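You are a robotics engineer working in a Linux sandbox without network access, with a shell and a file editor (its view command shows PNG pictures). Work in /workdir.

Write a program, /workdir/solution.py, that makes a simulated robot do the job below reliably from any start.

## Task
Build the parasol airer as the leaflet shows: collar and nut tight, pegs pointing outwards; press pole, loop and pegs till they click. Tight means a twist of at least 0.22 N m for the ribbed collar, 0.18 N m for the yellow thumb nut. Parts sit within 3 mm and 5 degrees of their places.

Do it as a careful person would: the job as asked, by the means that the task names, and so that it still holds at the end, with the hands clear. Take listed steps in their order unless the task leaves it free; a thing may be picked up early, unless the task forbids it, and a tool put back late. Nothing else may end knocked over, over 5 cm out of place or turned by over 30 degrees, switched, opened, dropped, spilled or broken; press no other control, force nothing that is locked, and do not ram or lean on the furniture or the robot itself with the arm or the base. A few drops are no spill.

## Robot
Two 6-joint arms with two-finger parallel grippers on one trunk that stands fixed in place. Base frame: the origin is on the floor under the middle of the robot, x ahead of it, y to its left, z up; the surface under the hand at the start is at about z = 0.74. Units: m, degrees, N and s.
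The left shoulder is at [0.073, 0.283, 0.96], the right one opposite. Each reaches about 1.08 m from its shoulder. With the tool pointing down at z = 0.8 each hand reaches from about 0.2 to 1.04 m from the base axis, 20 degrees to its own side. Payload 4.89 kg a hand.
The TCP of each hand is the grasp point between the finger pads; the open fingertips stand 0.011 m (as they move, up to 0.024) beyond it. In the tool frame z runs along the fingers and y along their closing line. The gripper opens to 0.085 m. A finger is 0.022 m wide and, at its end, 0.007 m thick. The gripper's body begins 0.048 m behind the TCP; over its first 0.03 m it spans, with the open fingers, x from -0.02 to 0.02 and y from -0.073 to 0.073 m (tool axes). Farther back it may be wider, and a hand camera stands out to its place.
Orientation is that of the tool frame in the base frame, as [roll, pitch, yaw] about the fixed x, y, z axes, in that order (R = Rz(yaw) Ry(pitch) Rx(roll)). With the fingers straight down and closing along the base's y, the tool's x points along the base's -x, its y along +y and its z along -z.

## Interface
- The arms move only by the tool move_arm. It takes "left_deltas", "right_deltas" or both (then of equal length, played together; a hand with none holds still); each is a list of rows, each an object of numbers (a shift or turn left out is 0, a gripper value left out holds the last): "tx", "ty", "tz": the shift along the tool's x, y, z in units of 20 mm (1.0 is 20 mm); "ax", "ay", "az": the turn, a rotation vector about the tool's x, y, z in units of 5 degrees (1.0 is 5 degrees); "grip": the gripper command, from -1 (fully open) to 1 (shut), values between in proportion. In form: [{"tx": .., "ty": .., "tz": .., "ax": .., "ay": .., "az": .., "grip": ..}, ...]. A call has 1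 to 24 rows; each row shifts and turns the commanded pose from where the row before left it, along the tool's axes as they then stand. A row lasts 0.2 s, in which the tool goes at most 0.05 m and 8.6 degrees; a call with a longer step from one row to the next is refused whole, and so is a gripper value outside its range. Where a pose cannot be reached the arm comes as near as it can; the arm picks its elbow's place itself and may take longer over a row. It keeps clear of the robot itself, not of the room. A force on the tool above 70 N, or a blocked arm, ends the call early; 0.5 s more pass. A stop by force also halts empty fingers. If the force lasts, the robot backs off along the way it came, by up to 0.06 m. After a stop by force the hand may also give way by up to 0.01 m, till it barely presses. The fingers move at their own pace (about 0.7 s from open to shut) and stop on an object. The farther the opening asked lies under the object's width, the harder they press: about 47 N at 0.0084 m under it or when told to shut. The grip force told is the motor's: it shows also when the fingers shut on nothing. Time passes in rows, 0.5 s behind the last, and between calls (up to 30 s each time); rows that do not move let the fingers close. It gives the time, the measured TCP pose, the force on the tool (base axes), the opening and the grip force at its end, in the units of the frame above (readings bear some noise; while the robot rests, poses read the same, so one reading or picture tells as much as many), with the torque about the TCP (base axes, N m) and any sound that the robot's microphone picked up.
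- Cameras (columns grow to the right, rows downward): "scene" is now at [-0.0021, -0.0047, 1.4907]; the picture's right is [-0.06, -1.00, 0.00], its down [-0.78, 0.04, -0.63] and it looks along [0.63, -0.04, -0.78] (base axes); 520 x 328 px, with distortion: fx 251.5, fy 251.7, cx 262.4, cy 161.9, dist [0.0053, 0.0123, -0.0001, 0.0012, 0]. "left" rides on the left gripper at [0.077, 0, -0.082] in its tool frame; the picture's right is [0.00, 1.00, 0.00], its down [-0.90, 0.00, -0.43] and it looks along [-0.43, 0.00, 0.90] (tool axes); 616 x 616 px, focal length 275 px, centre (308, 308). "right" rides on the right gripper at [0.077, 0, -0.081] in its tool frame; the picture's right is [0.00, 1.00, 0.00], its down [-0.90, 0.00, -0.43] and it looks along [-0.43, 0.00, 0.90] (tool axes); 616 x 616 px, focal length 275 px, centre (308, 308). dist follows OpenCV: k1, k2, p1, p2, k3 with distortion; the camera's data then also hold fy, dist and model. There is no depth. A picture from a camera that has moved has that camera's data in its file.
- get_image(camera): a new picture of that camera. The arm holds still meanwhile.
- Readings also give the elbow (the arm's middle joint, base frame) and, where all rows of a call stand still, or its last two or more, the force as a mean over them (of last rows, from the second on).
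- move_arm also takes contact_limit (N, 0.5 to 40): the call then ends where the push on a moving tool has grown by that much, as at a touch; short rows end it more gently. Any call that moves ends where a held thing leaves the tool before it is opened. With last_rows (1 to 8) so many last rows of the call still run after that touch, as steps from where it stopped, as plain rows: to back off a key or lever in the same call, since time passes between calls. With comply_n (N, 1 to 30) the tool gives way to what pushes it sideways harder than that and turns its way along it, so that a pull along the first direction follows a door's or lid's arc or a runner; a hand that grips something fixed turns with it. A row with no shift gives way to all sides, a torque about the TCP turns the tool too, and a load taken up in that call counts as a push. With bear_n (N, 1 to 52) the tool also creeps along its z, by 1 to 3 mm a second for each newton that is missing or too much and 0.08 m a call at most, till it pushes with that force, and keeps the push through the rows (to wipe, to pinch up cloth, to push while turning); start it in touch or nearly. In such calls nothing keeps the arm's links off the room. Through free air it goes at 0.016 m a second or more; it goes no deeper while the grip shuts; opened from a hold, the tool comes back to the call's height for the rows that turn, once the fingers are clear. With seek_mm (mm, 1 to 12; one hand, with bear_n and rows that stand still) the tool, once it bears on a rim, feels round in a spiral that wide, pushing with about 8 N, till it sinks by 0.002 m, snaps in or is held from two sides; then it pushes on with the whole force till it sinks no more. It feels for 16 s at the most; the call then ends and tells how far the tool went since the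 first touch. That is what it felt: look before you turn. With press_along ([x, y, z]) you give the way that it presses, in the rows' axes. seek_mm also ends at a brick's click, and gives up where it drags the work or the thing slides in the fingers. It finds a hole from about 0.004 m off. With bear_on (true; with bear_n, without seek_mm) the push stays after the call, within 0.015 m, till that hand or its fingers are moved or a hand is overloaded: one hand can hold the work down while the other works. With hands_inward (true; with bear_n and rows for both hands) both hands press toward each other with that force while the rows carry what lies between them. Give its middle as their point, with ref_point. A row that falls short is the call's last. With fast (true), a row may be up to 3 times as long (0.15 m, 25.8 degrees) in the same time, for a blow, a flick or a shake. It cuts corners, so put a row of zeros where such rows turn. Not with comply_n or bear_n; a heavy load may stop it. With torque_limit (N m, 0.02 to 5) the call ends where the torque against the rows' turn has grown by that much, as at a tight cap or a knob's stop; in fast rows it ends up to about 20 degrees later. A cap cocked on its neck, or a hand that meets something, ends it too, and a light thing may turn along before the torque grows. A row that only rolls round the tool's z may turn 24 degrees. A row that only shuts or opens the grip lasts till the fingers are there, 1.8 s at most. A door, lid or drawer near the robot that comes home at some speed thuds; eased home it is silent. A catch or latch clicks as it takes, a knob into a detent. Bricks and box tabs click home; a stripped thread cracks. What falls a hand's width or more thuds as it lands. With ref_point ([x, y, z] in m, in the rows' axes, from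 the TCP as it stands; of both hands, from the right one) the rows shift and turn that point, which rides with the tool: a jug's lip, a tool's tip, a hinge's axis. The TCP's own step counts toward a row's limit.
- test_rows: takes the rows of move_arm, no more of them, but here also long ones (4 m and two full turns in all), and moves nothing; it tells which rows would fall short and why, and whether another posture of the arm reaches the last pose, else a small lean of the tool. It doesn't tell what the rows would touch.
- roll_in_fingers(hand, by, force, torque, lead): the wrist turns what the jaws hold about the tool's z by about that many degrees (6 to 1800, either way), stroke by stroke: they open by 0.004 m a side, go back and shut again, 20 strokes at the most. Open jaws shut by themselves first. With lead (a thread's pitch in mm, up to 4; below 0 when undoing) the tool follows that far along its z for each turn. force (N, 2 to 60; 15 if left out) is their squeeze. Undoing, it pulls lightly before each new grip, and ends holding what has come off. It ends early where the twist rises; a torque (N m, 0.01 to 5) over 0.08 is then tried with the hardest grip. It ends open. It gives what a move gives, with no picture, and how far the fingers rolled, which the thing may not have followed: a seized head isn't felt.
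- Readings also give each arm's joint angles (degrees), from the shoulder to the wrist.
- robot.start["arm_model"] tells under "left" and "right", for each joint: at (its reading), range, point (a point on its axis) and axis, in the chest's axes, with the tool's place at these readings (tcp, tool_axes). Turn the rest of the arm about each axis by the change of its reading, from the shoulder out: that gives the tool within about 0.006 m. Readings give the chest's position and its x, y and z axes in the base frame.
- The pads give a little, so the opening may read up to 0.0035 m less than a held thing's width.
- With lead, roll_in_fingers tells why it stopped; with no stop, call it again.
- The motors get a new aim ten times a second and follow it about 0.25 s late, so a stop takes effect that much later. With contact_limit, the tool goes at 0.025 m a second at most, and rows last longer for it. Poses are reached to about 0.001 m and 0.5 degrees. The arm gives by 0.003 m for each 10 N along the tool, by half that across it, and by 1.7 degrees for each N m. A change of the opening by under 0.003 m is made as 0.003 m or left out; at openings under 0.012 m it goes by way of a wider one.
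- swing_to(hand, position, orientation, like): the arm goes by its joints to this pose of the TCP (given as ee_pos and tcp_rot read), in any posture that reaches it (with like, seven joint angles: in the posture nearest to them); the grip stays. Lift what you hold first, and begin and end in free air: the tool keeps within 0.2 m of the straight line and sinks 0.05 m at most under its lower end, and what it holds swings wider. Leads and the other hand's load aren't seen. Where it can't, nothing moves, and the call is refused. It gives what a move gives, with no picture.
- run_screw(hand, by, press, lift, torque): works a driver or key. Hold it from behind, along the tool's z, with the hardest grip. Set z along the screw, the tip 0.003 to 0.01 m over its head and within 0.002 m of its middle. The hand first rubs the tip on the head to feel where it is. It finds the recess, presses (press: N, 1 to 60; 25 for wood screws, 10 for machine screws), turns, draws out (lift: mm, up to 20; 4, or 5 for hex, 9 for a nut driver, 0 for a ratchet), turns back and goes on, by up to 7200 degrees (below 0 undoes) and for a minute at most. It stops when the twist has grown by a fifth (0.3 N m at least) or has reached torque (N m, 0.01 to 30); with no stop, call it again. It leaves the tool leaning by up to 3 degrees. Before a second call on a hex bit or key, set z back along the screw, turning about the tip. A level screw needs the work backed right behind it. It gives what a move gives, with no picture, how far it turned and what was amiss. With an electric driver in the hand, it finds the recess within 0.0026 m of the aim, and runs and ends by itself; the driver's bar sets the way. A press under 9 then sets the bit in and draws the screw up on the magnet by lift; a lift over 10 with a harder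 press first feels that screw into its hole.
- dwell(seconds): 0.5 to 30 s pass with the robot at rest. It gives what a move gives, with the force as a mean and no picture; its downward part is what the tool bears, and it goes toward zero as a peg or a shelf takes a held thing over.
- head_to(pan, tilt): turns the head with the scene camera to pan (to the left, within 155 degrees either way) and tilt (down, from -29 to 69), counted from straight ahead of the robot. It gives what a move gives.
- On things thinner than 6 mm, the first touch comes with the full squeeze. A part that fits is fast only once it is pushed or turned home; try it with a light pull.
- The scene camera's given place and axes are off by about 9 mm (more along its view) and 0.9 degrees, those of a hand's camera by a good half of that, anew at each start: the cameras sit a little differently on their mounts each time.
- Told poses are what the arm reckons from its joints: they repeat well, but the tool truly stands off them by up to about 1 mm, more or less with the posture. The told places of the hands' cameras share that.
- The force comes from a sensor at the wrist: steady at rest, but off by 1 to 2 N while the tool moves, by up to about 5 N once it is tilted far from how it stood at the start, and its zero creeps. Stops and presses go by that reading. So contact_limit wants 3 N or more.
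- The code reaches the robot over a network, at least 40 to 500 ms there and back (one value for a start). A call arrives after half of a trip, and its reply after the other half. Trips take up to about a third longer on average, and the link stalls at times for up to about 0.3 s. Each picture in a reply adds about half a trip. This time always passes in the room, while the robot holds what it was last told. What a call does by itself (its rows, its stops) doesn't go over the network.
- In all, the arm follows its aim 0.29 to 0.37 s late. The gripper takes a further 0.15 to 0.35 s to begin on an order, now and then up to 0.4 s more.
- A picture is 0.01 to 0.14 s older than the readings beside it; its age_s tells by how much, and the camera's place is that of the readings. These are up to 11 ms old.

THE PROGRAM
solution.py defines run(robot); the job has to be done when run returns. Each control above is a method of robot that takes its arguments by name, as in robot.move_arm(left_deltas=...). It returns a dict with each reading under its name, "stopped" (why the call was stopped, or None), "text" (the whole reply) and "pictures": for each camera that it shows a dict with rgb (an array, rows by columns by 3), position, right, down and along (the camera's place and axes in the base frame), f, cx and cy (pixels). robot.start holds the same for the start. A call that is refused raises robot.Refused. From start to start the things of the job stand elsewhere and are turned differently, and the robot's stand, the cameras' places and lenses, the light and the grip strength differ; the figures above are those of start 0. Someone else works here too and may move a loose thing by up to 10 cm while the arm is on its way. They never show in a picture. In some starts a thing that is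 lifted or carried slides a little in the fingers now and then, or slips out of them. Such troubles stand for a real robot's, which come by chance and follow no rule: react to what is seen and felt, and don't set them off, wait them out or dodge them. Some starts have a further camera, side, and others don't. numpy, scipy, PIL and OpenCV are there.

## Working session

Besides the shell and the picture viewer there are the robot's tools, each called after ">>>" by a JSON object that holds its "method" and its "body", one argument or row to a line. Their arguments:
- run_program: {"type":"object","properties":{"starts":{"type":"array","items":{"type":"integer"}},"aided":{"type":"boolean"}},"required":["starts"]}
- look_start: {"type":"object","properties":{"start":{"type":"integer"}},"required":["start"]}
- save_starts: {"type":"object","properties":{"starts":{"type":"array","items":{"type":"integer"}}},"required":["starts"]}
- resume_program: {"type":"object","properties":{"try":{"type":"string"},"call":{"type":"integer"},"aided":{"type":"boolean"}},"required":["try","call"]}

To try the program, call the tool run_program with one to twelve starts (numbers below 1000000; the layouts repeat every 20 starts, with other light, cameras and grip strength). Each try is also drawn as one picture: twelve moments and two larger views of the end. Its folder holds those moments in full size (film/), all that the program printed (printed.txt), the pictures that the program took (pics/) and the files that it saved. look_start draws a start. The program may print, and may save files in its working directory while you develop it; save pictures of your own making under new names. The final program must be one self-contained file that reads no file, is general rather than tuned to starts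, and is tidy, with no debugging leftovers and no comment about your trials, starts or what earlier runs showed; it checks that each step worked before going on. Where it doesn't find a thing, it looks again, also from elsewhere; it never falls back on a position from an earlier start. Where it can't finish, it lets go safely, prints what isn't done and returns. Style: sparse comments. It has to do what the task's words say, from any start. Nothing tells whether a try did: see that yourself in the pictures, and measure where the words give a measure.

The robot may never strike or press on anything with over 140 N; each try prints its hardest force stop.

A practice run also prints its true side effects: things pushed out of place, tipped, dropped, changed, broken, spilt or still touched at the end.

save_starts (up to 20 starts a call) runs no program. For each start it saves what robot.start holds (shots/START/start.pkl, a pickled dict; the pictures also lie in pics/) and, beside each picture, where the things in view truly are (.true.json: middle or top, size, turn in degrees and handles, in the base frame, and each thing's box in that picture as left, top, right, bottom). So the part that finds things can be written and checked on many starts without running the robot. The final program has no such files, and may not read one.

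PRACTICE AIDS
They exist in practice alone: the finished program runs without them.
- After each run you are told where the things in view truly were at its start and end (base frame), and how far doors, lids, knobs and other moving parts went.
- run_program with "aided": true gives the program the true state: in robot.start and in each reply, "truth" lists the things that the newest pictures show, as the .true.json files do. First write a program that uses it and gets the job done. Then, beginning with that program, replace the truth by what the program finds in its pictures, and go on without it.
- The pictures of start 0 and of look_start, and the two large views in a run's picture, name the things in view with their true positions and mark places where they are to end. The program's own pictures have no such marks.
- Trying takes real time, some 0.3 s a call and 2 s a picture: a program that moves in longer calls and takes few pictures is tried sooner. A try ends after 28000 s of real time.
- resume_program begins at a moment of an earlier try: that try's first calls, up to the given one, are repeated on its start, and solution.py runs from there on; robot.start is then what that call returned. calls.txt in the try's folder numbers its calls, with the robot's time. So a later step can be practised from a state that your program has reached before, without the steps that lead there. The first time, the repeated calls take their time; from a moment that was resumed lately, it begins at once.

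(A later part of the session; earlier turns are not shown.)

```bash
cd /workdir/dev; cat mA_carry.py mC_job.py
```

```text
from m9_handle import *


# ---------------------------------------------------------------- picking, passing and laying down

class Handling(Planner):
    @contextlib.contextmanager
    def trying(self, hold):
        """Remembers a hold with which something went wrong."""
        try:
            yield hold.hand
        except Trouble:
            self.failed.append((hold.hand, hold.tool))
            raise

    def back_off(self, hand, gap=None):
        if gap is not None:
            hand.load = None
            self.grip(hand, gap)
        self.line(hand, hand.pose @ shift(0, 0, -BACK_OFF))

    def close_lightly(self, hand, gap):
        """Closes till the pads just touch, since squeezed rubber folds and drops; says whether they do."""
        width = 0
        for _ in range(12):
            self.grip(hand, gap)
            if hand.squeeze < 1.3 and hand.gap < width + 0.25 * MM:
                return True
            if hand.squeeze < 1.3:
                gap -= 0.35 * MM
            else:
                width, gap = hand.gap, gap + (0.3 * hand.squeeze - 0.2) * MM
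            self.grip(hand, gap + 0.005)
        return False

    def close_on(self, hold):
        hand, kind = hold.hand, hold.part.kind
        closed = self.close_lightly(hand, hold.grasp.width - 1.6 * MM) if kind == 'gasket' else self.grip(hand, 0)
        if not closed or not max(0.002, hold.grasp.width - 0.007) < hand.gap < hold.grasp.width + 0.005:
            self.back_off(hand, hold.opening)
            raise Trouble(f'the fingers did not close on the {kind}')
        hand.load = hold.load()

    def approach(self, hand, T):
        """Goes to a grasp from behind, feeling for what may be in the way."""
        poses = self.track(hand, [T @ shift(0, 0, -0.018)], 0.012, 8) + [T @ shift(0, 0, -k * 0.003) for k in range(5, -1, -1)]
        if self.play({hand: poses}, contact_limit=10)['stopped'] and apart(hand.pose, T)[0] > 0.003:
            self.back_off(hand)
            raise Trouble('the fingers met something on their way in')

    def come_to(self, hold):
        ready = hold.tool @ shift(0, 0, -BACK_OFF)
        self.make_room(hold.hand, hold.tool, ready)
        self.travel(hold.hand, ready, hold.opening)

    def pick(self, hold):
        thing, self.spot = hold.part, hold.part.middle
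        with self.trying(hold) as hand:
            self.come_to(hold)
            view, others = self.snap(hand), self.things(thing)
            seen = fit([view], thing, slack((1.5, 1.5, 0.3), (1, 1, 3)), others)
            log('pre', thing.kind, difference(thing.pose, seen.pose, self.board.pose, thing.middle), '%.2f %.0f' % (seen.support, seen.seen))
            draw(self, 'pre_' + thing.kind, view, [seen])
            contact = apply(hold.tool, fingertip(hold.grasp.width) * Z)
            change = apply(seen.pose @ inv(thing.pose), contact) - contact
            if seen.seen > 40 and (seen.support < 0.33 or norm(change) > 0.004 or apart(seen.pose, thing.pose)[1] > 8):
                thing.merit = 0
                raise Trouble(f'the {thing.kind} is not where it was')
            self.approach(hand, shift(change) @ hold.tool)
            self.close_on(hold)
            self.loose.remove(thing)
            way = [shift(change) @ T for T in hold.way_out]
            if self.line(hand, *way, step=0.008, contact_limit=12)['stopped']:
                self.line(hand, shift(change + 2 * MM * Z) @ hold.tool, step=0.008, contact_limit=8)
                self.back_off(hand, hold.opening)
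                raise Trouble(f'the {thing.kind} is caught on something')

    def see_load(self, hand, view, others=(), doubt=1):
        """The held part as the hand's own camera shows it."""
        held, pivot = hand.held()[0], apply(hand.pose, (fingertip(hand.gap) - 0.007) * Z)
        spread = slack((1.5, 0.4, 1), (1.5, 3, 1.5), hand.pose) * doubt
        seen = best_fit([view], held, spread, others, pivot)
        if seen.support < 0.5:
            wider = best_fit([view], held, 3 * spread, others, pivot, searches=3)
            seen = wider if wider.support > seen.support + 0.1 and wider.seen > 0.6 * seen.seen else seen
        log('held', held.kind, difference(held.pose, seen.pose, hand.pose, pivot), '%.2f %.0f' % (seen.support, seen.seen))
        draw(self, 'held_' + held.kind, view, [seen])
        if hand.gap < 0.002 or (seen.seen > 40 and seen.support < (0.33 if held.kind == 'gasket' else 0.25)):
            raise Trouble(f'the {held.kind} is not held as it was')
        hand.load = seen.at(inv(hand.pose) @ seen.pose)
        return seen

    def hand_over(self, give, take):
        with self.trying(give) as giver:
            self.make_room(giver, give.tool)
            self.travel(giver, give.tool)
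            self.spot = give.part.middle
        seen = self.see_load(giver, self.snap(giver), doubt=1.5)
        with self.trying(take) as taker:
            room, grasp, views = self.room(taker), seen.pose @ take.grasp.pose, []
            sides = (grasp @ turn(axis, side) @ shift(0, 0, -0.07) for side in (28, -28, 15, -15) for axis in (X, Y))
            for pose in [T for T in sides if room.clearance(taker, T, take.opening) > 0.01][:1] + [grasp @ shift(0, 0, -0.04)]:
                self.travel(taker, pose, take.opening, room)
                views.append(self.snap(taker))
            again = best_fit(views, seen, slack(2.5, 2.5, grasp), pivot=grasp[:3, 3])
            log('taker sees', len(views), difference(seen.pose, again.pose, taker.pose, grasp[:3, 3]), '%.2f' % again.support)
            draw(self, 'take0', views[0], [again]), draw(self, 'take', views[-1], [again])
            if again.support < 0.3:
                raise Trouble(f'the {seen.kind} is not held out as it should be')
            self.approach(taker, again.pose @ take.grasp.pose)
            self.close_on(take)
        self.back_off(giver, give.opening)

    def fetch(self, holds):
        log('plan', holds[0].part.kind, rel(self, holds[0].part.pose), ' | '.join('%s %.2f w%.0f o%.0f %s' % (h.hand.name, h.cost, h.grasp.width * 1000, h.opening * 1000, rel(self, h.tool)) for h in holds))
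        self.pick(holds[0])
        if len(holds) > 2:
            self.hand_over(*holds[1:3])
        return holds[-1]

    def lay_down(self, hold):
        with self.trying(hold) as hand:
            self.make_room(hand, hold.tool)
            self.travel(hand, hold.lift())
            self.spot = hold.part.middle
            self.line(hand, shift(0, 0, -MM) @ hold.tool, step=0.006, contact_limit=5)
        self.back_off(hand, hold.opening)
        hold.part.merit = 0.5
        self.loose.append(hold.part)

    def push(self, hold, way):
        log('push', hold.part.kind, rel(self, hold.part.pose), v1(way, 1000), hold.hand.name, rel(self, hold.tool))
        self.spot = hold.part.middle
        with self.trying(hold) as hand:
            self.come_to(hold)
            self.approach(hand, hold.tool)
            self.line(hand, shift(way + RUN_UP * unit(way)) @ hold.tool, step=0.006, contact_limit=8)
            way = np.clip((hand.pose - hold.tool)[:3, 3] @ unit(way) - RUN_UP, 0, None) * unit(way)
            self.line(hand, shift(way) @ hold.tool)
            self.back_off(hand)
        hold.part.pose = shift(way) @ hold.part.pose

    def put_away(self, hand):
        hold = self.resting_place(hand, Grasp(inv(hand.load.pose), hand.gap, 0, True), hand.held()[0])
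        if hold:
            self.lay_down(hold)

    def put_down_here(self, hand):
        held = hand.held()[0]
        drop, self.spot = apply(held.pose, held.shape.hull)[:, 2].min() - self.board.pose[2, 3], held.middle
        self.line(hand, shift(0, 0, -max(drop, MM)) @ hand.aim, step=0.006, contact_limit=5)
        self.back_off(hand, min(hand.gap + 0.008, OPEN))

    def free_hands(self):
        """Lays down what the hands still hold; returns the spots where things may now lie."""
        spots = [self.spot]
        for hand, put in itertools.product(self.hands, (self.put_away, self.put_away, self.put_down_here)):
            if hand.load and (hand.gap < 0.002 or (hand.squeeze < 10 and hand.load.kind != 'gasket')):
                hand.load = None
            if hand.load:
                with contextlib.suppress(Trouble):
                    put(hand)
                spots += [] if self.spot is spots[-1] else [self.spot]
        return spots[::-1]
from mB_build import *


# ---------------------------------------------------------------- the job

ORDER = ('dish', 'gasket', 'collar', 'pole', 'hub', 'arm', 'disc', 'nut', 'loop', 'peg')


class Job(Airer):
    def __init__(self, robot):
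        super().__init__(robot)
        self.asides, self.troubled, self.checked = 0, False, set()

    def canopy(self, kind):
        """The arms, or the pegs, as they will stand in the end."""
        seat = JOINTS['arm'].seat @ (JOINTS['peg'].seat if kind == 'peg' else np.eye(4))
        return [Thing(kind, self.fitted('hub')[0].pose @ turn(Z, spin) @ seat) for spin in range(0, 360, 60)]

    def will_be_covered(self, thing, kind):
        """Whether the arms, or the pegs, will make a loose part harder to take."""
        if kind not in thing.covered:
            gone = [t for t in self.loose if ORDER.index(t.kind) <= ORDER.index(thing.kind)]
            thing.covered[kind] = (norm((thing.middle - self.built[0].middle)[:2]) < 0.33 and
                                   self.hardship(thing, self.canopy(kind), gone) > min(self.hardship(thing, [], gone) + 0.6, 5))
        return thing.covered[kind]

    def nudge(self, thing, limit=np.inf, without=()):
        """Pushes a thing to where it is easier to take; says whether it did."""
        touch = self.asides <= 24 and self.pushing(thing, limit, without)
        if touch:
            self.asides += 1
            self.push(*touch)
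            self.look_again(thing.middle)
        return bool(touch)

    def carry_out(self, holds):
        """Fits a part or lays it aside, unless its grasp is so poor that a push is better."""
        pick = holds[0]
        if pick.cost > 2.4 and pick.grasp not in FITTING[pick.part.kind] and self.nudge(pick.part, pick.cost - 0.7):
            return
        if isinstance(holds[-1].part, Place):
            self.add(holds)
        else:
            self.asides += 1
            self.lay_down(self.fetch(holds))
            self.look_again(self.spot)

    def remove(self, thing, kind, depth=2):
        """Fits a loose thing if its turn has come, else lays it aside, clears its way or pushes it out; says whether it did."""
        holds = (thing.kind == kind and self.plan([thing], self.places(kind))) or (self.asides <= 24 and self.aside(thing))
        if holds:
            self.carry_out(holds)
            return True
        return self.asides <= 24 and (
            (depth > 0 and any(self.remove(other, kind, depth - 1) for other in self.blockers(thing)))
            or self.nudge(thing, without=self.loose)
            or (depth > 0 and any(self.remove(other, kind, 0) for other in self.neighbours(thing)[:3])))

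    def adopt(self, things):
        """Counts one of the things as fitted if it is seen to sit in a free place; says whether one does."""
        for thing, place in itertools.product(things, self.places(things[0].kind)):
            off = (thing.pose - place.pose)[:3, 3]
            if norm(off[:2]) < 0.003 and abs(off[2]) < min(JOINTS[thing.kind].on, 8) * MM and apart(thing.pose, place.pose)[1] < 9:
                self.loose.remove(thing)
                self.count_in(Thing(thing.kind, shift(off * Z) @ place.pose if thing.kind in THREADS else place.pose), False)
                return True
        return False

    def step(self, kind):
        """Fits one part of a kind, or moves one thing to that end."""
        if not any(t.kind == kind and is_sure(t) for t in self.loose):
            self.search([kind])
        things = [t for t in self.loose if t.kind == kind]
        things = [t for t in things if is_sure(t)] or things
        if not things:
            raise Trouble(f'no {kind} is to be seen')
        if self.adopt(things):
            return
        if KIT[kind] > 1:
            urgent = [t for t in self.loose if self.will_be_covered(t, kind)]
            urgent.sort(key=lambda t: (t.kind == kind, norm(t.middle - self.built[0].middle)))
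            log('urgent', [(t.kind, v1(t.middle - self.board.pose[:3, 3], 1000, 0)) for t in urgent])
            if any(self.remove(thing, kind) for thing in urgent):
                return
        holds = self.plan(things, self.places(kind))
        if holds:
            self.carry_out(holds)
        elif not any(self.remove(thing, kind) for thing in things):
            self.spot = things[0].middle
            raise Trouble(f'there is no way to take the {kind}')

    def check_arms(self):
        seen = self.see_arms()
        for arm in self.fitted('arm'):
            if arm not in seen:
                self.confirm(arm)

    def work(self):
        """Does the next piece of the job; says whether there was one."""
        for kind in ORDER:
            for thing in [t for t in self.fitted(kind) if not t.home]:
                self.send_home(thing)
                return True
            if len(self.fitted(kind)) < KIT[kind]:
                self.checked.discard(kind)
                self.step(kind)
                return True
            if kind in ('arm', 'nut', 'peg') and kind not in self.checked:
                self.check_arms() if kind == 'arm' else self.straighten_arms()
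                self.checked.add(kind)
                return True
        return False

    def recover(self):
        for spot in self.free_hands():
            if spot is not None:
                self.look_again(spot, 0.26 if norm((spot - self.built[0].middle)[:2]) < 0.2 else 0.1)
        self.search([kind for kind in KIT if KIT[kind] > sum(t.kind == kind for t in self.built + self.loose)])

    def build(self):
        troubles, best = 0, 0
        while troubles < 12:
            try:
                checkpoint(self, '%03d' % self.robot.n)
                if self.troubled:
                    self.recover()
                    self.troubled = False
                if not self.work():
                    return
            except Exception as trouble:
                log('TROUBLE', repr(trouble), '' if isinstance(trouble, Trouble) else traceback.format_exc()[-700:])
                self.troubled, done = True, sum(t.home for t in self.built)
                troubles, best = 1 if done > best else troubles + 1, max(best, done)

    def leave(self):
        for tidy in (self.free_hands, lambda: self.make_room(self.left), lambda: self.make_room(self.right)):
            with contextlib.suppress(Trouble):
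                tidy()
        for kind in ORDER:
            short = KIT[kind] - sum(t.home for t in self.fitted(kind))
            if short:
                print(f'Not done: {kind} ({short} of {KIT[kind]})')
```

```bash
cd /workdir/dev; cat m7_survey.py; cat x_dev.py e_full.py mk.sh cut.sh
```

```text
from m6_move import *


# ---------------------------------------------------------------- getting to know the table

LEVEL = 0.749
KIT = dict(peg=6, arm=6, dish=1, hub=1, disc=1, nut=1, gasket=1, collar=1, loop=1, pole=1)
ROUND_VIEWS = ((0, 3), (-75, 28), (-145, 26), (0, 30), (75, 28), (145, 26))
CLOSE_VIEWS = ((0, 3), (-40, 32), (-115, 30), (115, 30), (40, 32), (0, 30), (-75, 40), (75, 40))
SEARCH_SPOTS = ((-0.05, 0.26, 0.1), (-0.05, 0, 0.26), (-0.05, -0.26, 0.1), (-0.05, -0.55, 0.1), (0.1, 0.3, 0.1), (0.1, -0.3, 0.1))


class Survey(Rig):
    def survey(self):
        """Finds the board, corrects both hand cameras, and finds the parts."""
        picture = self.robot.start['pictures']['scene']
        rough = find_board(View(picture, frame(camera_axes(picture), picture['position'])), LEVEL)[1]
        views = {hand: [] for hand in self.hands}
        for yaw, slant in ROUND_VIEWS:
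            goals = {h: looking_at(h, apply(rough, (-0.03, h.side * 0.23, 0)), 0.32, yaw, slant) for h in self.hands}
            self.play({h: self.track(h, [goals[h]], 0.09, 22) for h in self.hands}, fast=True)
            for hand in self.hands:
                views[hand].append(self.snap(hand))
        places = [self.correct(hand, views[hand], rough) for hand in self.hands]
        origin = self.left.arm.between(*places)[0](0.5)
        self.board = Thing('board', origin)
        for hand, place in zip(self.hands, places):
            hand.offset = origin[:3, 3] - place[:3, 3]
            hand.pose, hand.aim = shift(hand.offset) @ hand.pose, shift(hand.offset) @ hand.aim
            for view in views[hand]:
                view.pose = origin @ inv(place) @ view.pose
                view.grey = grey_of(view, self.board)
        self.built, self.fixed = [Thing('foot', origin)], [Thing('racks', origin)]
        both = views[self.left] + views[self.right]
        self.fixed.append(find_leaflet(both, self.board, self.things()))
        for kind, count in KIT.items():
            side = dict(peg=1, arm=1, pole=0).get(kind, -1)
            low, high = origin[:3, 3] + [(-0.27, -0.47 if side < 0 else -0.13, -0.014), (0.2, 0.47 if side > 0 else 0.13, 0.1)]
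            self.loose += find(views[self.left if side > 0 else self.right] if side else both, kind, count, low, high, self.things(), self.board)

    def correct(self, hand, views, rough):
        """Corrects a hand camera's mount from its views; returns where they put the board."""
        pads = Thing('pads', np.eye(4), pad_edges(hand.gap))
        mean = dict(views[0].picture, rgb=np.uint8(np.mean([v.rgb for v in views], 0)))
        mount = place_on_fingers(mean, hand.mount, pads)
        for view in views:
            view.pose = view.pose @ inv(hand.mount) @ mount
        foot = fit(views, Thing('foot', rough), slack((20, 20, 3), 0.01), searches=4)
        board = fit(views, Thing('board', foot.pose), slack((4, 4, 2), (0.01, 0.01, 3)), [foot], pivot=foot.middle, searches=3)
        change, move = calibrate(views, View(mean, mount), pads, [Thing(kind, board.pose) for kind in ('foot', 'racks', 'board')])
        hand.mount = mount @ change
        return move @ board.pose

    def views_of(self, point, rounds, distance=0.25, enough=5):
        """Pictures of a point from those of these sides (yaw, slant) that the nearer hand can get to."""
        hand = self.left if point[1] > 0 else self.right
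        self.make_room(hand, looking_at(hand, point, distance, 0, 0))
        room, views = self.room(hand), []
        for yaw, slant in rounds:
            poses = (looking_at(hand, point, distance + more, yaw, slant) for more in (0, 0.05, 0.1, 0.15))
            goal = next((T for T in poses if room.clearance(hand, T, OPEN) > 0.015 and T[2, 3] > self.board.pose[2, 3] + 0.1), None)
            if goal is not None and len(views) < enough:
                with contextlib.suppress(Trouble):
                    self.travel(hand, goal, OPEN, room)
                    views.append(self.snap(hand))
        return views

    def missing(self, kind):
        return KIT[kind] - sum(t.kind == kind for t in self.built + [t for t in self.loose if is_sure(t)])

    def look_again(self, point, height=0.1):
        """Looks closely at a part of the table: checks what is known there, and finds what is not."""
        point = np.array([*point[:2], self.board.pose[2, 3]])
        offset = self.random.uniform(-15, 15)
        views = self.views_of(point, [(yaw + offset, slant) for yaw, slant in CLOSE_VIEWS])
        if len(views) < 3:
            return
        low, high = point - (0.2, 0.2, 0.014), point + (0.2, 0.2, height)
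        self.follow_airer(views)
        for thing in [t for t in self.loose if np.all(np.abs(t.middle - point)[:2] < 0.17)]:
            others = self.things(thing)
            seen = levelled(views, settle(views, thing, others, 1.2, 3, limit=400), others, point[2])
            log('again', thing.kind, rel(self, seen.pose), '%.2f -> %.2f seen %.0f moved %.1f' % (thing.merit, seen.merit, seen.seen, 1000 * apart(seen.pose, thing.pose)[0]))
            if seen.seen > 60 or not is_sure(thing):
                self.loose.remove(thing)
                self.loose += [seen] if is_sure(seen) else []
        for kind in KIT:
            count = self.missing(kind)
            if count > 0:
                doubtful = [t for t in self.loose if t.kind == kind and not is_sure(t)]
                found = find(views, kind, count, low, high, self.things(), self.board)
                log('found', kind, [rel(self, t.pose) + ' %.2f' % t.merit for t in found])
                self.loose = [t for t in self.loose if t not in doubtful] + sorted(doubtful + found, key=lambda t: -t.merit)[:count]
        draw(self, 'again', views[0], [t for t in self.loose if norm(t.middle - point) < 0.25], size=880)

    def search(self, kinds):
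        """Goes over the table until the parts of these kinds have all been seen well."""
        for x, y, height in SEARCH_SPOTS:
            if any(self.missing(kind) > 0 for kind in kinds):
                self.look_again(apply(self.board.pose, (x, y, 0)), height)

    def follow_airer(self, views):
        """Finds the airer anew if it does not stand where it stood."""
        airer = self.built[0].carrying(self.built)
        seen = best_fit(views, airer, slack((3, 3, 0.1), (0.01, 0.01, 5 if len(self.built) > 7 else 0.5)), self.fixed, limit=120)
        log('airer', difference(airer.pose, seen.pose, self.board.pose, airer.middle), '%.2f %.0f' % (seen.support, seen.seen))
        if seen.seen > 300 and seen.support < 0.3:
            starts = [airer.at(shift(x, y, 0) @ airer.pose) for x, y in itertools.product(np.arange(-0.1, 0.11, 0.025), repeat=2)]
            best = max((fit(views[:2], t, slack((10, 10, 0.1), (0.01, 0.01, 6)), searches=3, limit=40) for t in starts), key=lambda t: t.support)
            best = best_fit(views, best, slack((2, 2, 0.1), (0.01, 0.01, 8)), self.fixed, limit=120)
            log('airer moved?', difference(airer.pose, best.pose, self.board.pose, airer.middle), '%.2f' % best.support)
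            seen = best if best.support > seen.support + 0.08 else seen
        distance, degrees = apart(seen.pose, airer.pose)
        if seen.seen > 1000 and seen.support > 0.3 and (distance > 0.0035 or degrees > 2):
            self.move_built(seen.pose @ inv(airer.pose), self.built)

    def move_built(self, move, things):
        for thing in things:
            thing.pose = move @ thing.pose
import pickle,os,time,traceback
np.set_printoptions(precision=2,suppress=True,linewidth=170)
cv2.setNumThreads(1)
LOG=[None]; KEEP=True
def log(*a):
    if LOG[0] is None: LOG[0]=open('log.txt','a')
    print(*a,file=LOG[0],flush=True)
def v1(v,k=1,n=1): return '('+' '.join('%.*f'%(n,x*k) for x in v)+')'
class Spy:
    """counts calls and logs replies"""
    def __init__(s,robot,n=0): s.r=robot; s.start=robot.start; s.Refused=robot.Refused; s.n=n; s.job=None; s.last=robot.start
    def __getattr__(s,name):
        def f(**kw):
            try: r=getattr(s.r,name)(**kw)
            except s.Refused as e:
                log('REFUSED',name,e); raise
            s.n+=1
            if name not in('get_image','test_rows'):
                s.last=r
                o=' '.join('%s=%s'%(k,np.round(v,3) if not isinstance(v,(str,bool)) else v) for k,v in kw.items() if not k.endswith('_deltas') and k not in('hand','fast')); hs=[k[:-7] for k in kw if k.endswith('_deltas')] or [kw.get('hand')]
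                out=''
                for h in hs:
                    if h and s.job:
                        H=getattr(s.job,h); T=frame(Rotation.from_euler('xyz',r[h+'_tcp_rot'],degrees=True).as_matrix(),r[h+'_ee_pos']+H.offset)
                        O=s.job.board.pose[:3,3] if s.job.board else 0
                        out+=' %s p%s e%s %.1f F%s M%s g%.1f/%.0f'%(h[0].upper(),v1(T[:3,3]-O,1000),v1((T-H.aim)[:3,3],1000),apart(T,H.aim)[1],v1(r[h+'_ft_force'],1,0),v1(r[h+'_moment'],1,2),r[h+'_finger_gap']*1000,r[h+'_grip_force'])
                        if name=='move_arm' and not r['stopped'] and 'bear_n' not in kw and apart(T,H.aim)[0]>.003 and hasattr(s.r,'test_rows'):
                            out+=' J%s TEST %s'%(r[h+'_joint angles'],s.r.test_rows(**{h+'_deltas':rows_along(T,[H.aim])})['text'][:300]); s.n+=1
                extra=[l.replace('the force on the tool changed by as much as was asked; the commanded pose now lies on the row\'s line, as far along as the tool got','TOUCH').replace('stopped in ','') for l in r['text'].split('\n') if l.strip() and not l.startswith(('t:','left_','right_','chest','head pan')) and 'joints allow' not in l]
                log('#%d t%.0f %s %s%s %s'%(s.n,r['t'],name if name!='move_arm' else 'n%d'%len(kw[hs[0]+'_deltas']),o,out,' | '.join(extra)))
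            return r
        return f
def pr(T): return '%s %s'%(v1(T[:3,3],1000),v1(Rotation.from_matrix(T[:3,:3]).as_euler('xyz',degrees=True)))
def rel(job,T): return pr(inv(job.board.pose)@T)
class Pick(pickle.Pickler):
    def persistent_id(s,o):
        if type(o).__name__=='Shape':
            for k,v in SHAPES.items():
                if v is o: return ('S',k)
            for k,v in GRIPPERS.items():
                if v is o: return ('G',k)
            if o is CAMERA_HOUSING: return ('C',0)
        if isinstance(o,Spy): return ('R',0)
        if isinstance(o,type) and o.__name__ in globals() and globals()[o.__name__] is o and o.__name__[0].isupper() and o.__name__ not in('Rotation',): return ('T',o.__name__)
    def reducer_override(s,o):
        if type(o).__name__=='View': o.maps={}
        return NotImplemented
class Unpick(pickle.Unpickler):
    def persistent_load(s,p): return dict(S=lambda k:SHAPES[k],G=lambda k:gripper(k*MM),C=lambda k:CAMERA_HOUSING,R=lambda k:None,T=lambda k:globals().get(k,Survey))[p[0]](p[1])
def checkpoint(job,name):
    G=[t.grasps for t in job.loose]
    for t in job.loose: t.grasps=None
    with open('ck_%s.pkl'%name,'wb') as f: Pick(f).dump((job,job.robot.n))
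    for t,g in zip(job.loose,G): t.grasps=g
    log('== checkpoint',name,'call',job.robot.n)
def restore(robot,path,cls=None):
    job,n=Unpick(open(path,'rb')).load()
    if cls: job.__class__=cls
    upgrade(job)
    job.robot=Spy(robot,n); job.robot.job=job
    for h in job.hands:
        p=h.pose; h.read(robot.start)
        if apart(p,h.pose)[0]>.001: log('restored',h.name,(h.pose-p)[:3,3]*1000)
    return job
def upgrade(job):
    for k,v in dict(asides=0,troubled=False,checked=set(),clicked=False,spot=None,failed=[],random=np.random.default_rng(0)).items(): job.__dict__.setdefault(k,v)
    for t in job.things()+[job.board]+[h.load for h in job.hands if h.load]:
        for k,v in dict(riders=(),merit=.5,covered={},home=True).items(): t.__dict__.setdefault(k,v)
        t.grasps=None; t.shape=SHAPES[t.kind]
def fresh(robot,cls):
    spy=Spy(robot); job=cls(spy); spy.job=job; return job
def keep(name,obj):
    with open(name+'.pkl','wb') as f: Pick(f).dump(obj)
def fetch(path): return Unpick(open(path,'rb')).load()
def overlay(view,things,size=440,pad=12,blockers=(),box=None):
    pts=[]
    for t in things:
        eye=apply(inv(t.pose),view.eye); P,_,_=t.shape.contour(eye); P=apply(t.pose,P[~t.shape.hides(P,eye)])
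        P=P[view.shows(P,[b for b in [*things,*blockers] if b is not t])]; pts.append(view.project(P))
    A=np.vstack(pts+[np.zeros((0,2))])
    if box is None and not len(A): box=(308,308,308)
    if box is None: c=(A.min(0)+A.max(0))/2; r=(A.max(0)-A.min(0)).max()/2+pad
    else: c,r=np.array(box[:2]),box[2]
    k=size/(2*r)
    im=cv2.warpAffine(view.rgb,np.array([[k,0,size/2-k*c[0]],[0,k,size/2-k*c[1]]]),(size,size),flags=cv2.INTER_CUBIC)
    for i,uv in enumerate(pts):
        for p in (uv-c)*k+size/2: cv2.circle(im,(int(round(p[0])),int(round(p[1]))),1 if k>2.0 else 0,[(0,220,0),(255,0,0),(0,0,255),(200,0,200),(0,160,160),(255,128,0)][i%6],-1)
    return np.ascontiguousarray(im[::-1,::-1])
def draw(job,name,view,things,**kw):
    im=overlay(view,things,**kw); name='%03d_%s'%(job.robot.n,name)
    cv2.putText(im,name,(3,14),0,.5,(255,255,0),2); cv2.putText(im,name,(3,14),0,.5,(0,0,0),1)
    cv2.imwrite('o_%s.jpg'%name,im[...,::-1])
    if KEEP: view.picture=None; keep('v_'+name,(view,things,job.things(),[h.pose for h in job.hands],[h.load for h in job.hands]))
def guarded(f):
    def run(robot):
        try: f(robot)
        except Exception as e:
            log(traceback.format_exc()[-900:]); print('EXC',repr(e)[:100])
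    return run

def difference(a, b, basis, point):
    C = frame(basis[:3, :3], point)
    return pr(inv(C) @ b @ inv(a) @ C)




@guarded
def run(robot):
    job=fresh(robot,Job); job.survey()
    log('survey',pr(job.board.pose),' '.join('%s%.2f'%(t.kind[:2],t.merit) for t in job.loose))
    job.search(('arm','peg'))
    job.build(); job.leave()
    log('END',job.robot.last['t'])
#!/bin/bash
# usage: mk.sh extra1.py extra2.py ...  -> solution.py from all m*.py modules plus the extras
cd /workdir/dev
for f in m[1-9]_*.py mA_*.py mB_*.py mC_*.py "$@"; do [ -f $f ] && grep -v -E '^from (m[0-9A-Z]|x_)[a-z_0-9]* import' $f; done > ../solution.py
python3 -m py_compile ../solution.py
#!/bin/bash
# cut.sh RUN 'sed ranges' [width]
sed -n "$2" /workdir/runs/$1/log.txt | sed -E 's/ M\([^)]*\)//; s/position=.*\] ([LR]) p/\1 p/; s/ J\[.*//; s/press_along=\[[^]]*\]//; s/contact_limit=/c/' | cut -c1-${3:-150}
```

```bash
cd /workdir; grep -n -v '^#' runs/028_start44/log.txt | sed -n '/^78[0-9]:/,$p' | grep -v -E 'again |== check' | cut -c1-190 | head -120
```

```text
783:after peg (0.0 0.0 0.0) (0.0 -0.0 0.0) 0.07 428
784:TROUBLE Trouble('the peg did not stay in its place') 
791:airer (3.1 -3.2 0.0) (0.0 0.0 -1.6) 0.35 4926
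794:found peg ['(50.4 160.4 6.3) (80.6 -31.5 177.4) 0.55', '(-133.0 175.1 26.6) (-112.9 88.8 135.6) 0.44']
795:urgent []
796:plan peg (-56.2 261.1 14.9) (81.5 -2.2 39.8) left 2.04 w13 o24 (-51.1 284.5 44.3) (177.7 -20.0 130.6) | left 0.44 w13 o27 (-51.5 262.8 141.5) (180.0 30.8 90.0) | right 0.39 w14 o28 (-68.
799:pre peg (-0.8 0.7 0.1) (-0.3 0.5 -1.0) 0.60 135
804:held peg (0.9 0.0 0.6) (-0.3 -3.9 1.2) 0.73 81
809:taker sees 2 (-0.2 -0.6 -0.7) (-3.0 0.9 0.7) 0.75
818:held peg (-2.2 0.0 0.3) (-0.1 -0.3 -0.2) 0.51 50
819:goal (3.6 0.1 0.1) (0.0 0.0 2.3) 0.69 113
823:height 5.0 (-1.8 -0.4)
824:height 5.0 (-1.8 -0.4)
825:height 5.0 (-1.8 -0.4)
826:height 5.0 (-1.8 -0.4)
833:height -0.4 (-0.9 -0.5)
837:urgent []
838:plan peg (50.4 160.4 6.3) (80.6 -31.5 177.4) left 2.11 w14 o30 (43.5 153.0 41.7) (-160.4 18.9 94.0) | left -0.90 w14 o30 (-158.2 282.8 43.9) (-161.8 18.9 -79.7)
842:pre peg (-0.2 0.1 0.0) (-0.2 0.5 0.1) 0.49 157
857:airer (0.4 0.4 -0.0) (0.0 0.0 0.7) 0.42 846
861:urgent []
862:plan peg (-166.6 272.1 6.7) (81.1 -31.1 6.2) left 0.81 w13 o29 (-163.6 303.4 34.9) (148.9 0.0 96.2) | left 0.84 w13 o27 (-40.7 261.2 137.4) (180.0 40.6 65.0) | right 0.68 w14 o28 (-79.3 
865:pre peg (-0.6 0.3 0.0) (0.2 -0.2 0.9) 0.57 141
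870:held peg (1.7 -0.0 0.5) (0.1 1.7 -0.1) 0.55 74
874:taker sees 2 (0.8 1.3 -1.3) (1.4 0.6 -0.2) 0.71
882:held peg (-0.8 0.0 1.7) (-0.0 -0.7 -0.6) 0.61 48
883:goal (1.5 0.3 -0.1) (0.0 -0.0 -0.1) 0.63 115
887:height 5.8 (-0.2 0.4)
888:height 5.8 (-0.2 0.4)
889:height 5.8 (-0.2 0.4)
890:height 5.8 (-0.2 0.4)
902:held peg (-2.6 -0.3 -1.9) (2.1 0.9 -0.2) 0.61 34
903:height -4.3 (-0.9 3.4)
906:after peg (0.5 -1.5 -0.8) (-0.6 1.2 -0.5) 0.62 96
929:after peg (-0.9 -4.2 0.4) (0.0 0.2 -0.2) 0.64 391
930:TROUBLE Trouble('the peg did not stay in its place') 
937:airer (0.8 0.3 0.0) (-0.0 -0.0 -1.1) 0.44 6820
939:found peg ['(-102.5 67.8 187.0) (-0.2 1.3 148.0) 0.50']
940:urgent [('peg', '(-110 73 161)')]
941:plan peg (-102.5 67.8 187.0) (-0.2 1.3 148.0) left 0.78 w8 o24 (-118.0 77.4 215.8) (179.8 0.0 148.1) | left -1.19 w8 o24 (-150.0 280.5 92.5) (180.0 -1.3 90.0)
945:pre peg (-0.8 -1.1 0.0) (0.5 0.7 0.2) 0.49 156
953:TROUBLE Trouble('the peg is caught on something') 
961:airer (-0.5 1.3 0.0) (-0.0 -0.0 -0.1) 0.44 6446
963:found peg []
971:airer (-0.3 0.2 -0.0) (0.0 0.0 0.6) 0.39 1715
973:found peg []
980:airer (-0.6 1.2 0.0) (-0.0 -0.0 -0.1) 0.39 10169
981:found peg ['(-103.2 68.0 187.8) (-0.3 -0.4 148.0) 0.52']
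982:urgent [('peg', '(-112 73 162)')]
983:plan peg (-103.2 68.0 187.8) (-0.3 -0.4 148.0) right 1.77 w14 o30 (-137.3 89.5 150.1) (179.6 40.0 147.8) | right 0.37 w14 o28 (-81.1 222.3 172.4) (-180.0 30.2 -140.0) | left 0.37 w14 o28
986:pre peg (-0.5 -0.2 0.1) (-0.2 0.1 -0.4) 0.70 202
994:TROUBLE Trouble('the peg is caught on something') 
1002:airer (-0.5 1.6 0.0) (-0.0 -0.0 -0.1) 0.42 6259
1004:found peg ['(-102.3 69.9 189.3) (2.5 -4.2 148.1) 0.56']
1005:urgent [('peg', '(-113 75 165)')]
1006:push peg (-102.3 69.9 189.3) (2.5 -4.2 148.1) (28.1 15.3 0.0) left (-179.3 46.1 154.1) (-180.0 0.0 163.5)
1021:airer (-0.4 1.4 0.0) (-0.0 -0.0 -0.6) 0.42 7506
1024:found peg []
1026:urgent []
1027:plan peg (-133.7 176.2 27.4) (148.8 89.5 37.5) left 0.53 w12 o28 (-141.7 172.8 44.4) (179.5 20.0 158.5) | left -1.03 w12 o28 (-156.1 189.3 45.4) (-180.0 19.7 180.0)
1032:pre peg (-1.3 -0.9 -0.1) (-0.4 -0.2 -0.1) 0.60 223
1048:airer (-0.7 1.2 -0.0) (0.0 0.0 0.5) 0.39 1407
1050:found peg []
1052:urgent []
1053:plan peg (-148.4 197.6 26.8) (158.9 89.5 69.3) left 1.49 w16 o32 (-153.7 246.1 31.4) (166.8 0.0 90.4) | left 0.97 w16 o30 (-78.6 -215.7 77.0) (152.7 41.9 121.1) | right 0.97 w14 o28 (-4
1056:pre peg (-0.3 1.3 -0.0) (0.0 0.2 -0.1) 0.62 221
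1061:held peg (-2.5 2.1 2.2) (-4.1 -3.4 11.7) 0.43 105
1065:taker sees 2 (1.5 0.4 0.7) (-0.4 0.3 0.3) 0.49
1075:held peg (0.0 0.1 -0.1) (-1.3 -9.9 -1.7) 0.46 63
1076:goal (-0.5 -0.1 0.0) (-0.0 0.0 -3.5) 0.22 118
1077:TROUBLE Trouble('the arm is not where it was') 
1090:airer (-0.7 1.1 -0.0) (0.0 0.0 0.4) 0.40 1405
1092:found peg []
1102:airer (-0.0 1.3 0.0) (-0.0 -0.0 -0.8) 0.40 7235
1104:found peg ['(-100.1 72.3 189.2) (0.7 -2.2 151.8) 0.54']
1105:urgent [('peg', '(-110 77 164)')]
1106:push peg (-100.1 72.3 189.2) (0.7 -2.2 151.8) (3.0 15.7 0.0) right (-128.7 13.6 153.5) (-180.0 -0.0 -145.7)
1120:airer (-0.3 0.2 0.0) (-0.0 -0.0 -0.1) 0.36 5739
1123:found peg []
1125:urgent []
1126:plan peg (-163.5 208.1 63.6) (0.1 0.4 30.0) left 1.27 w14 o30 (-160.7 209.7 91.1) (-179.9 0.4 30.0) | left 1.95 w14 o24 (-108.6 66.4 214.3) (180.0 0.6 147.7)
1129:pre peg (0.3 0.5 -0.0) (-0.2 -0.2 0.0) 0.44 148
1135:held peg (-1.2 0.1 1.8) (-0.6 2.5 -0.4) 0.55 152
1136:goal (0.5 2.5 0.0) (-0.0 0.0 -0.8) 0.21 82
1137:TROUBLE Trouble('the arm is not where it was') 
1149:airer (-0.5 0.6 0.0) (-0.0 0.0 -0.5) 0.40 2276
1151:found peg ['(-151.2 110.2 6.2) (2.1 -72.1 87.6) 0.41']
1160:airer (-0.3 1.4 0.0) (-0.0 -0.0 -0.8) 0.41 6971
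1162:found peg ['(-111.3 53.1 188.4) (5.3 5.7 166.5) 0.51']
1163:urgent [('peg', '(-119 52 162)'), ('peg', '(-151 138 8)')]
1164:plan peg (-111.3 53.1 188.4) (5.3 5.7 166.5) left 0.63 w8 o24 (-130.9 60.1 210.9) (-174.7 0.0 166.0) | left -1.58 w8 o24 (-151.2 -180.0 87.9) (-180.0 -5.7 180.0)
1168:pre peg (-0.9 -1.6 0.0) (0.2 0.4 0.5) 0.53 147
1176:TROUBLE Trouble('the peg is caught on something') 
1188:airer (-1.9 1.8 0.0) (-0.0 -0.0 -0.3) 0.40 6646
1190:found peg ['(-112.8 54.3 189.1) (4.7 2.7 166.2) 0.55']
1191:urgent [('peg', '(-122 54 163)'), ('peg', '(-151 138 8)')]
1192:plan peg (-112.8 54.3 189.1) (4.7 2.7 166.2) right 2.11 w14 o30 (-149.8 60.0 146.9) (171.9 -54.7 -7.4) | right 0.66 w14 o28 (-60.0 209.8 174.0) (180.0 -36.1 90.0) | left 0.59 w14 o28 (-
1196:pre peg (0.7 -0.2 0.0) (0.1 0.2 0.3) 0.64 177
1205:TROUBLE Trouble('the peg is caught on something') 
1213:airer (-2.0 1.8 0.0) (-0.0 -0.0 -0.4) 0.41 6065
1215:found peg ['(-112.4 56.7 189.7) (-1.9 -5.9 175.9) 0.54']
1216:urgent [('peg', '(-125 58 165)'), ('peg', '(-151 138 8)')]
1217:plan peg (-112.4 56.7 189.7) (-1.9 -5.9 175.9) right 1.63 w14 o30 (-156.2 61.3 152.6) (177.5 40.0 174.1) | right 0.44 w14 o28 (-82.3 221.3 172.0) (-180.0 33.0 -140.0) | left 0.44 w14 o2
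1220:pre peg (0.3 0.2 -0.0) (-0.3 0.0 -0.5) 0.67 201
1228:TROUBLE Trouble('the peg is caught on something') 
1236:airer (-2.1 2.1 -0.0) (-0.0 -0.0 -0.3) 0.41 6324
1238:found peg []
1246:airer (-1.4 1.8 -0.0) (-0.0 -0.0 0.5) 0.34 1517
1248:found peg []
1255:airer (-2.0 1.6 0.0) (-0.0 -0.0 0.2) 0.35 9800
1257:found peg ['(-110.4 59.9 193.6) (1.2 -9.3 177.2) 0.49']
1258:urgent [('peg', '(-151 138 9)')]
1259:plan peg (-151.1 110.6 7.5) (0.4 -72.4 89.1) right 1.91 w16 o32 (-155.3 164.8 37.1) (-167.1 -0.0 -90.5) | right 1.16 w16 o30 (-76.0 206.2 180.1) (179.4 -46.1 65.8) | left 0.91 w14 o28 (
1262:pre peg (0.1 0.5 -0.1) (0.4 0.0 0.3) 0.71 215
1267:held peg (0.7 1.4 2.4) (3.3 -0.6 -4.9) 0.56 186
1271:taker sees 2 (2.0 -0.6 0.8) (0.6 0.1 -0.0) 0.54
1281:held peg (-0.8 -0.2 2.0) (-0.1 -0.5 -1.0) 0.55 100
1282:goal (1.2 -1.8 0.1) (0.0 -0.0 -1.7) 0.56 66
1286:height 10.5 (-2.1 -0.5)
1287:height 10.5 (-2.1 -0.5)
```

```bash
cd /workdir/dev; cat m9_handle.py
```

```text
from m8_grasp import *


# ---------------------------------------------------------------- planning how to take a part

def cheapest(options):
    return sorted((o for o in options if o[0] < np.inf), key=lambda o: o[0])


def varied(holds):
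    """The best few of the holds at each place on the part."""
    places = {}
    for hold in holds:
        places.setdefault(tuple(np.round(hold.grasp.pose[:3, 3] / 0.02)), []).append(hold)
    return [hold for group in places.values() for hold in best_holds(group, 2, 20)]


class Planner(Survey):
    def wary(self, holds):
        """Adds a cost to holds that are like one that has failed."""
        for hold, (hand, tool) in itertools.product(holds, self.failed):
            if hold.hand is hand and norm(hold.tool[:3, 3] - tool[:3, 3]) < 0.008 and np.abs(hold.tool - tool).max() < 0.25:
                hold.cost += 1.2
        return holds

    def picks(self, thing, also=(), without=(), fitting=False):
        thing.grasps = thing.grasps or ([] if fitting else found_grasps(thing))
        room = Room(self.things(thing, *without) + list(also), self.board)
        return self.wary(pick_holds(self.hands, thing, room, FITTING[thing.kind] + ([] if fitting or thing.kind == 'dish' else thing.grasps)))

    def fits(self, goals):
        room = Room(self.things(), self.board)
        return self.wary([Hold(hand, g, goal, room, PLAY_OUT, g.cost + goal.cost, goal.hover)
                          for hand in self.hands for goal in goals for g in FITTING[goal.kind]])

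    def plan(self, things, goals):
        """The holds in turn that bring one of the things to one of the goals most easily, or None."""
        fitting, fits, others = [p for thing in things for p in self.picks(thing, fitting=True)], self.fits(goals), None
        for _ in range(6):
            cost, way = self.direct(fitting, fits)
            if cost > 4.5:
                others = others or [self.picks(thing) for thing in things]
                good = [p for holds in others for hand in self.hands for p in varied([h for h in holds if h.hand is hand])]
                way = self.passed(good, fits, cost) or way
            if way is None or (way[0].is_reachable() and way[-1].is_reachable()):
                return way
        return None

    def direct(self, picks, fits):
        alike, best = {}, (np.inf, None)
        for f in fits:
            alike.setdefault((f.hand, f.grasp), []).append(f)
        for cost, p, f in cheapest((p.cost + f.cost, p, f) for p in picks for f in alike.get((p.hand, p.grasp), ()))[:1500]:
            if cost > best[0]:
                break
            if p.check() and f.check():
                best = min(best, (p.cost + f.cost + apart(p.tool, f.tool)[1] / 900, [p, f]), key=lambda way: way[0])
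        return best

    def passed(self, picks, fits, limit=np.inf):
        """The best way that passes the part from one hand to the other, if it costs less than limit."""
        best, agree, met = None, {}, {}
        for cost, p, f in cheapest((p.cost + f.cost + 1.5, p, f) for p in picks for f in fits if f.hand is not p.hand)[:8000]:
            if cost > limit or len(met) > 25:
                break
            if (p.grasp, f.grasp) not in agree:
                agree[p.grasp, f.grasp] = grips_agree(p.grasp, f.grasp)
            if agree[p.grasp, f.grasp] and f.check() and p.cost + f.cost + 1.5 < limit:
                if (p, f.grasp) not in met:
                    met[p, f.grasp] = self.meeting(p, f)
                if met[p, f.grasp]:
                    best, limit = [p, *met[p, f.grasp], f], p.cost + f.cost + 1.5
        return best

    def meeting(self, giving, taking):
        room = giving.room
        spots = [(4 * z + 0.3 * (y < 0), apply(self.board.pose, (-0.06, y, z))) for y in (0.24, -0.24) for z in (0.1, 0.15, 0.2, 0.27)]
        for _, pose in meetings(giving.hand, giving.grasp, taking.hand, taking.grasp, spots)[:80]:
            give, take = holds = [Hold(h.hand, h.grasp, giving.part.at(pose), room, ()) for h in (giving, taking)]
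            if any(np.abs(h.tool - tool).max() < 0.03 for h in holds for _, tool in self.failed):
                continue
            if room.gap_to(give.part) > 0.015 and all(room.clearance(h.hand, h.tool @ shift(0, 0, -back), h.grasp.width + 0.014) > 0.012
                                                      for h in holds for back in (0, BACK_OFF)):
                a, b = give.hand.links(give.tool), take.hand.links(take.tool)
                if np.min(norm(a[:, None, :3] - b[:, :3]) - a[:, None, 3] - b[:, 3]) > 0.04:
                    give.opening, take.opening = (h.grasp.width + 0.014 for h in holds)
                    return holds
        return None

    def resting_place(self, hand, grasp, thing):
        """A hold that lays a part down where there is most room about it."""
        room = Room(self.things(thing), self.board)
        spots = apply(self.board.pose, lifted(np.mgrid[-0.15:0.08:0.02, -0.34:0.35:0.02].reshape(2, -1).T, 0))
        flat = cKDTree(room.points[::5, :2])
        space = np.minimum(flat.query(spots[:, :2])[0], norm(spots - self.built[0].pose[:3, 3]) - 0.19)
        space = np.minimum(space, 0.07) - [0.03 * any(h.arm.posture(pointing_down(p + (0.04, 0, 0.06))) is None for h in self.hands) for p in spots]
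        rests, odds = resting(thing.shape)
        hanging = frame((pointing_down((0, 0, 0)) @ inv(grasp.pose))[:3, :3]) @ shift(-thing.shape.middle)
        lowest = apply(hanging, np.vstack([thing.shape.hull, apply(grasp.pose, gripper(grasp.width).hull)]))[:, 2].min()
        ways = [(0.01 * angle(T[2, :3], thing.pose[2, :3]), T) for T in rests[odds > 0.04]] + [(3, shift(0, 0, -lowest) @ hanging)]
        holds = []
        for k, (cost, T), yaw in itertools.product(np.argsort(0.02 * norm(spots[:, :2] - (0.3, 0)) - space)[:12:2], ways, range(0, 360, 30)):
            part = thing.at(shift(spots[k] + 2 * MM * Z) @ turn(Z, yaw) @ T)
            if part.pose[2, :3] @ grasp.pose[:3, 2] < -0.4:
                near = flat.query(apply(part.pose, part.shape.points[::40])[:, :2])[0].min()
                holds.append(Hold(hand, grasp, part, room, PLAY_IN, cost - 40 * min(near, 0.05) if near > 0.008 else np.inf))
        return first_reachable(self.wary(holds))

    def aside(self, thing):
        """The holds that take a thing and lay it down elsewhere, or None."""
        for pick in best_holds(self.picks(thing), 6):
            lay = pick.is_reachable() and self.resting_place(pick.hand, pick.grasp, thing)
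            if lay:
                return [pick, lay]
        return None

    def hardship(self, thing, also, without):
        costs = [hold.cost for hold in best_holds(self.picks(thing, also, without), 6)]
        return np.mean(costs + [6] * (6 - len(costs)))

    def pushing(self, thing, limit, without):
        """A touch beside a thing and the shift that pushes it to where its hardship is least and under limit, or None."""
        whole, room = Room(self.things(), self.board), Room(self.things(thing), self.board)
        need, options = min(room.gap_to(thing.at(shift(MM * Z) @ thing.pose)), 0) - 0.5 * MM, []
        along = heading(thing.pose[:3, np.argmax(np.ptp(thing.shape.hull, axis=0))])
        for direction in lifted(circle(1, 12, along), 0):
            grasps = [g for g in touches(thing, direction) if not whole.surely_blocks(thing.pose @ g.pose, 0)]
            holds = best_holds(self.wary([Hold(hand, g, thing, whole, (0,), g.cost) for hand in self.hands for g in grasps]), 10, 60)
            for steps in range(1, 17):
                way = 0.008 * steps * direction
                moved = thing.at(shift(way) @ thing.pose)
                holds = [h for h in holds if room.clearance(h.hand, shift(way + RUN_UP * direction) @ h.tool, 0) > 1.5 * MM]
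                if (not holds or room.gap_to(moved.at(shift(MM * Z) @ moved.pose)) < need
                        or self.board.distance(np.array([moved.middle, thing.middle])) @ (1, -1) > 0.01):
                    break
                if steps in (2, 4, 7, 11, 16):
                    moved.grasps = thing.grasps
                    hardship = self.hardship(moved, [], [thing, *without])
                    if hardship < limit:
                        options.append((hardship + holds[0].cost / 3 + steps / 20 + self.random.random() / 2, holds, way))
        return next(((hold, way) for _, holds, way in cheapest(options) for hold in holds[:3]
                     if all(Route(hold.hand, room, 0, None).leads_out(shift(k * way) @ hold.tool @ shift(0, 0, -BACK_OFF)) for k in (0, 1))), None)

    def neighbours(self, thing):
        return sorted((t for t in self.loose if t is not thing and norm(t.middle - thing.middle) < 0.17),
                      key=lambda t: t.distance(apply(thing.pose, thing.shape.points[::9])).min())

    def blockers(self, thing):
        """The loose things that keep the fingers from a thing."""
        near = self.neighbours(thing)
        hold = near and first_reachable(self.picks(thing, without=near))
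        if not hold:
            return []
        poses = [hold.tool @ shift(0, 0, -back) for back in (0, 0.02, BACK_OFF)] + [hold.lift()]
        return [t for t in near if any(Room([t], self.board).clearance(hold.hand, T, hold.opening) < 0.7 * MM for T in poses)] or near[:2]
```

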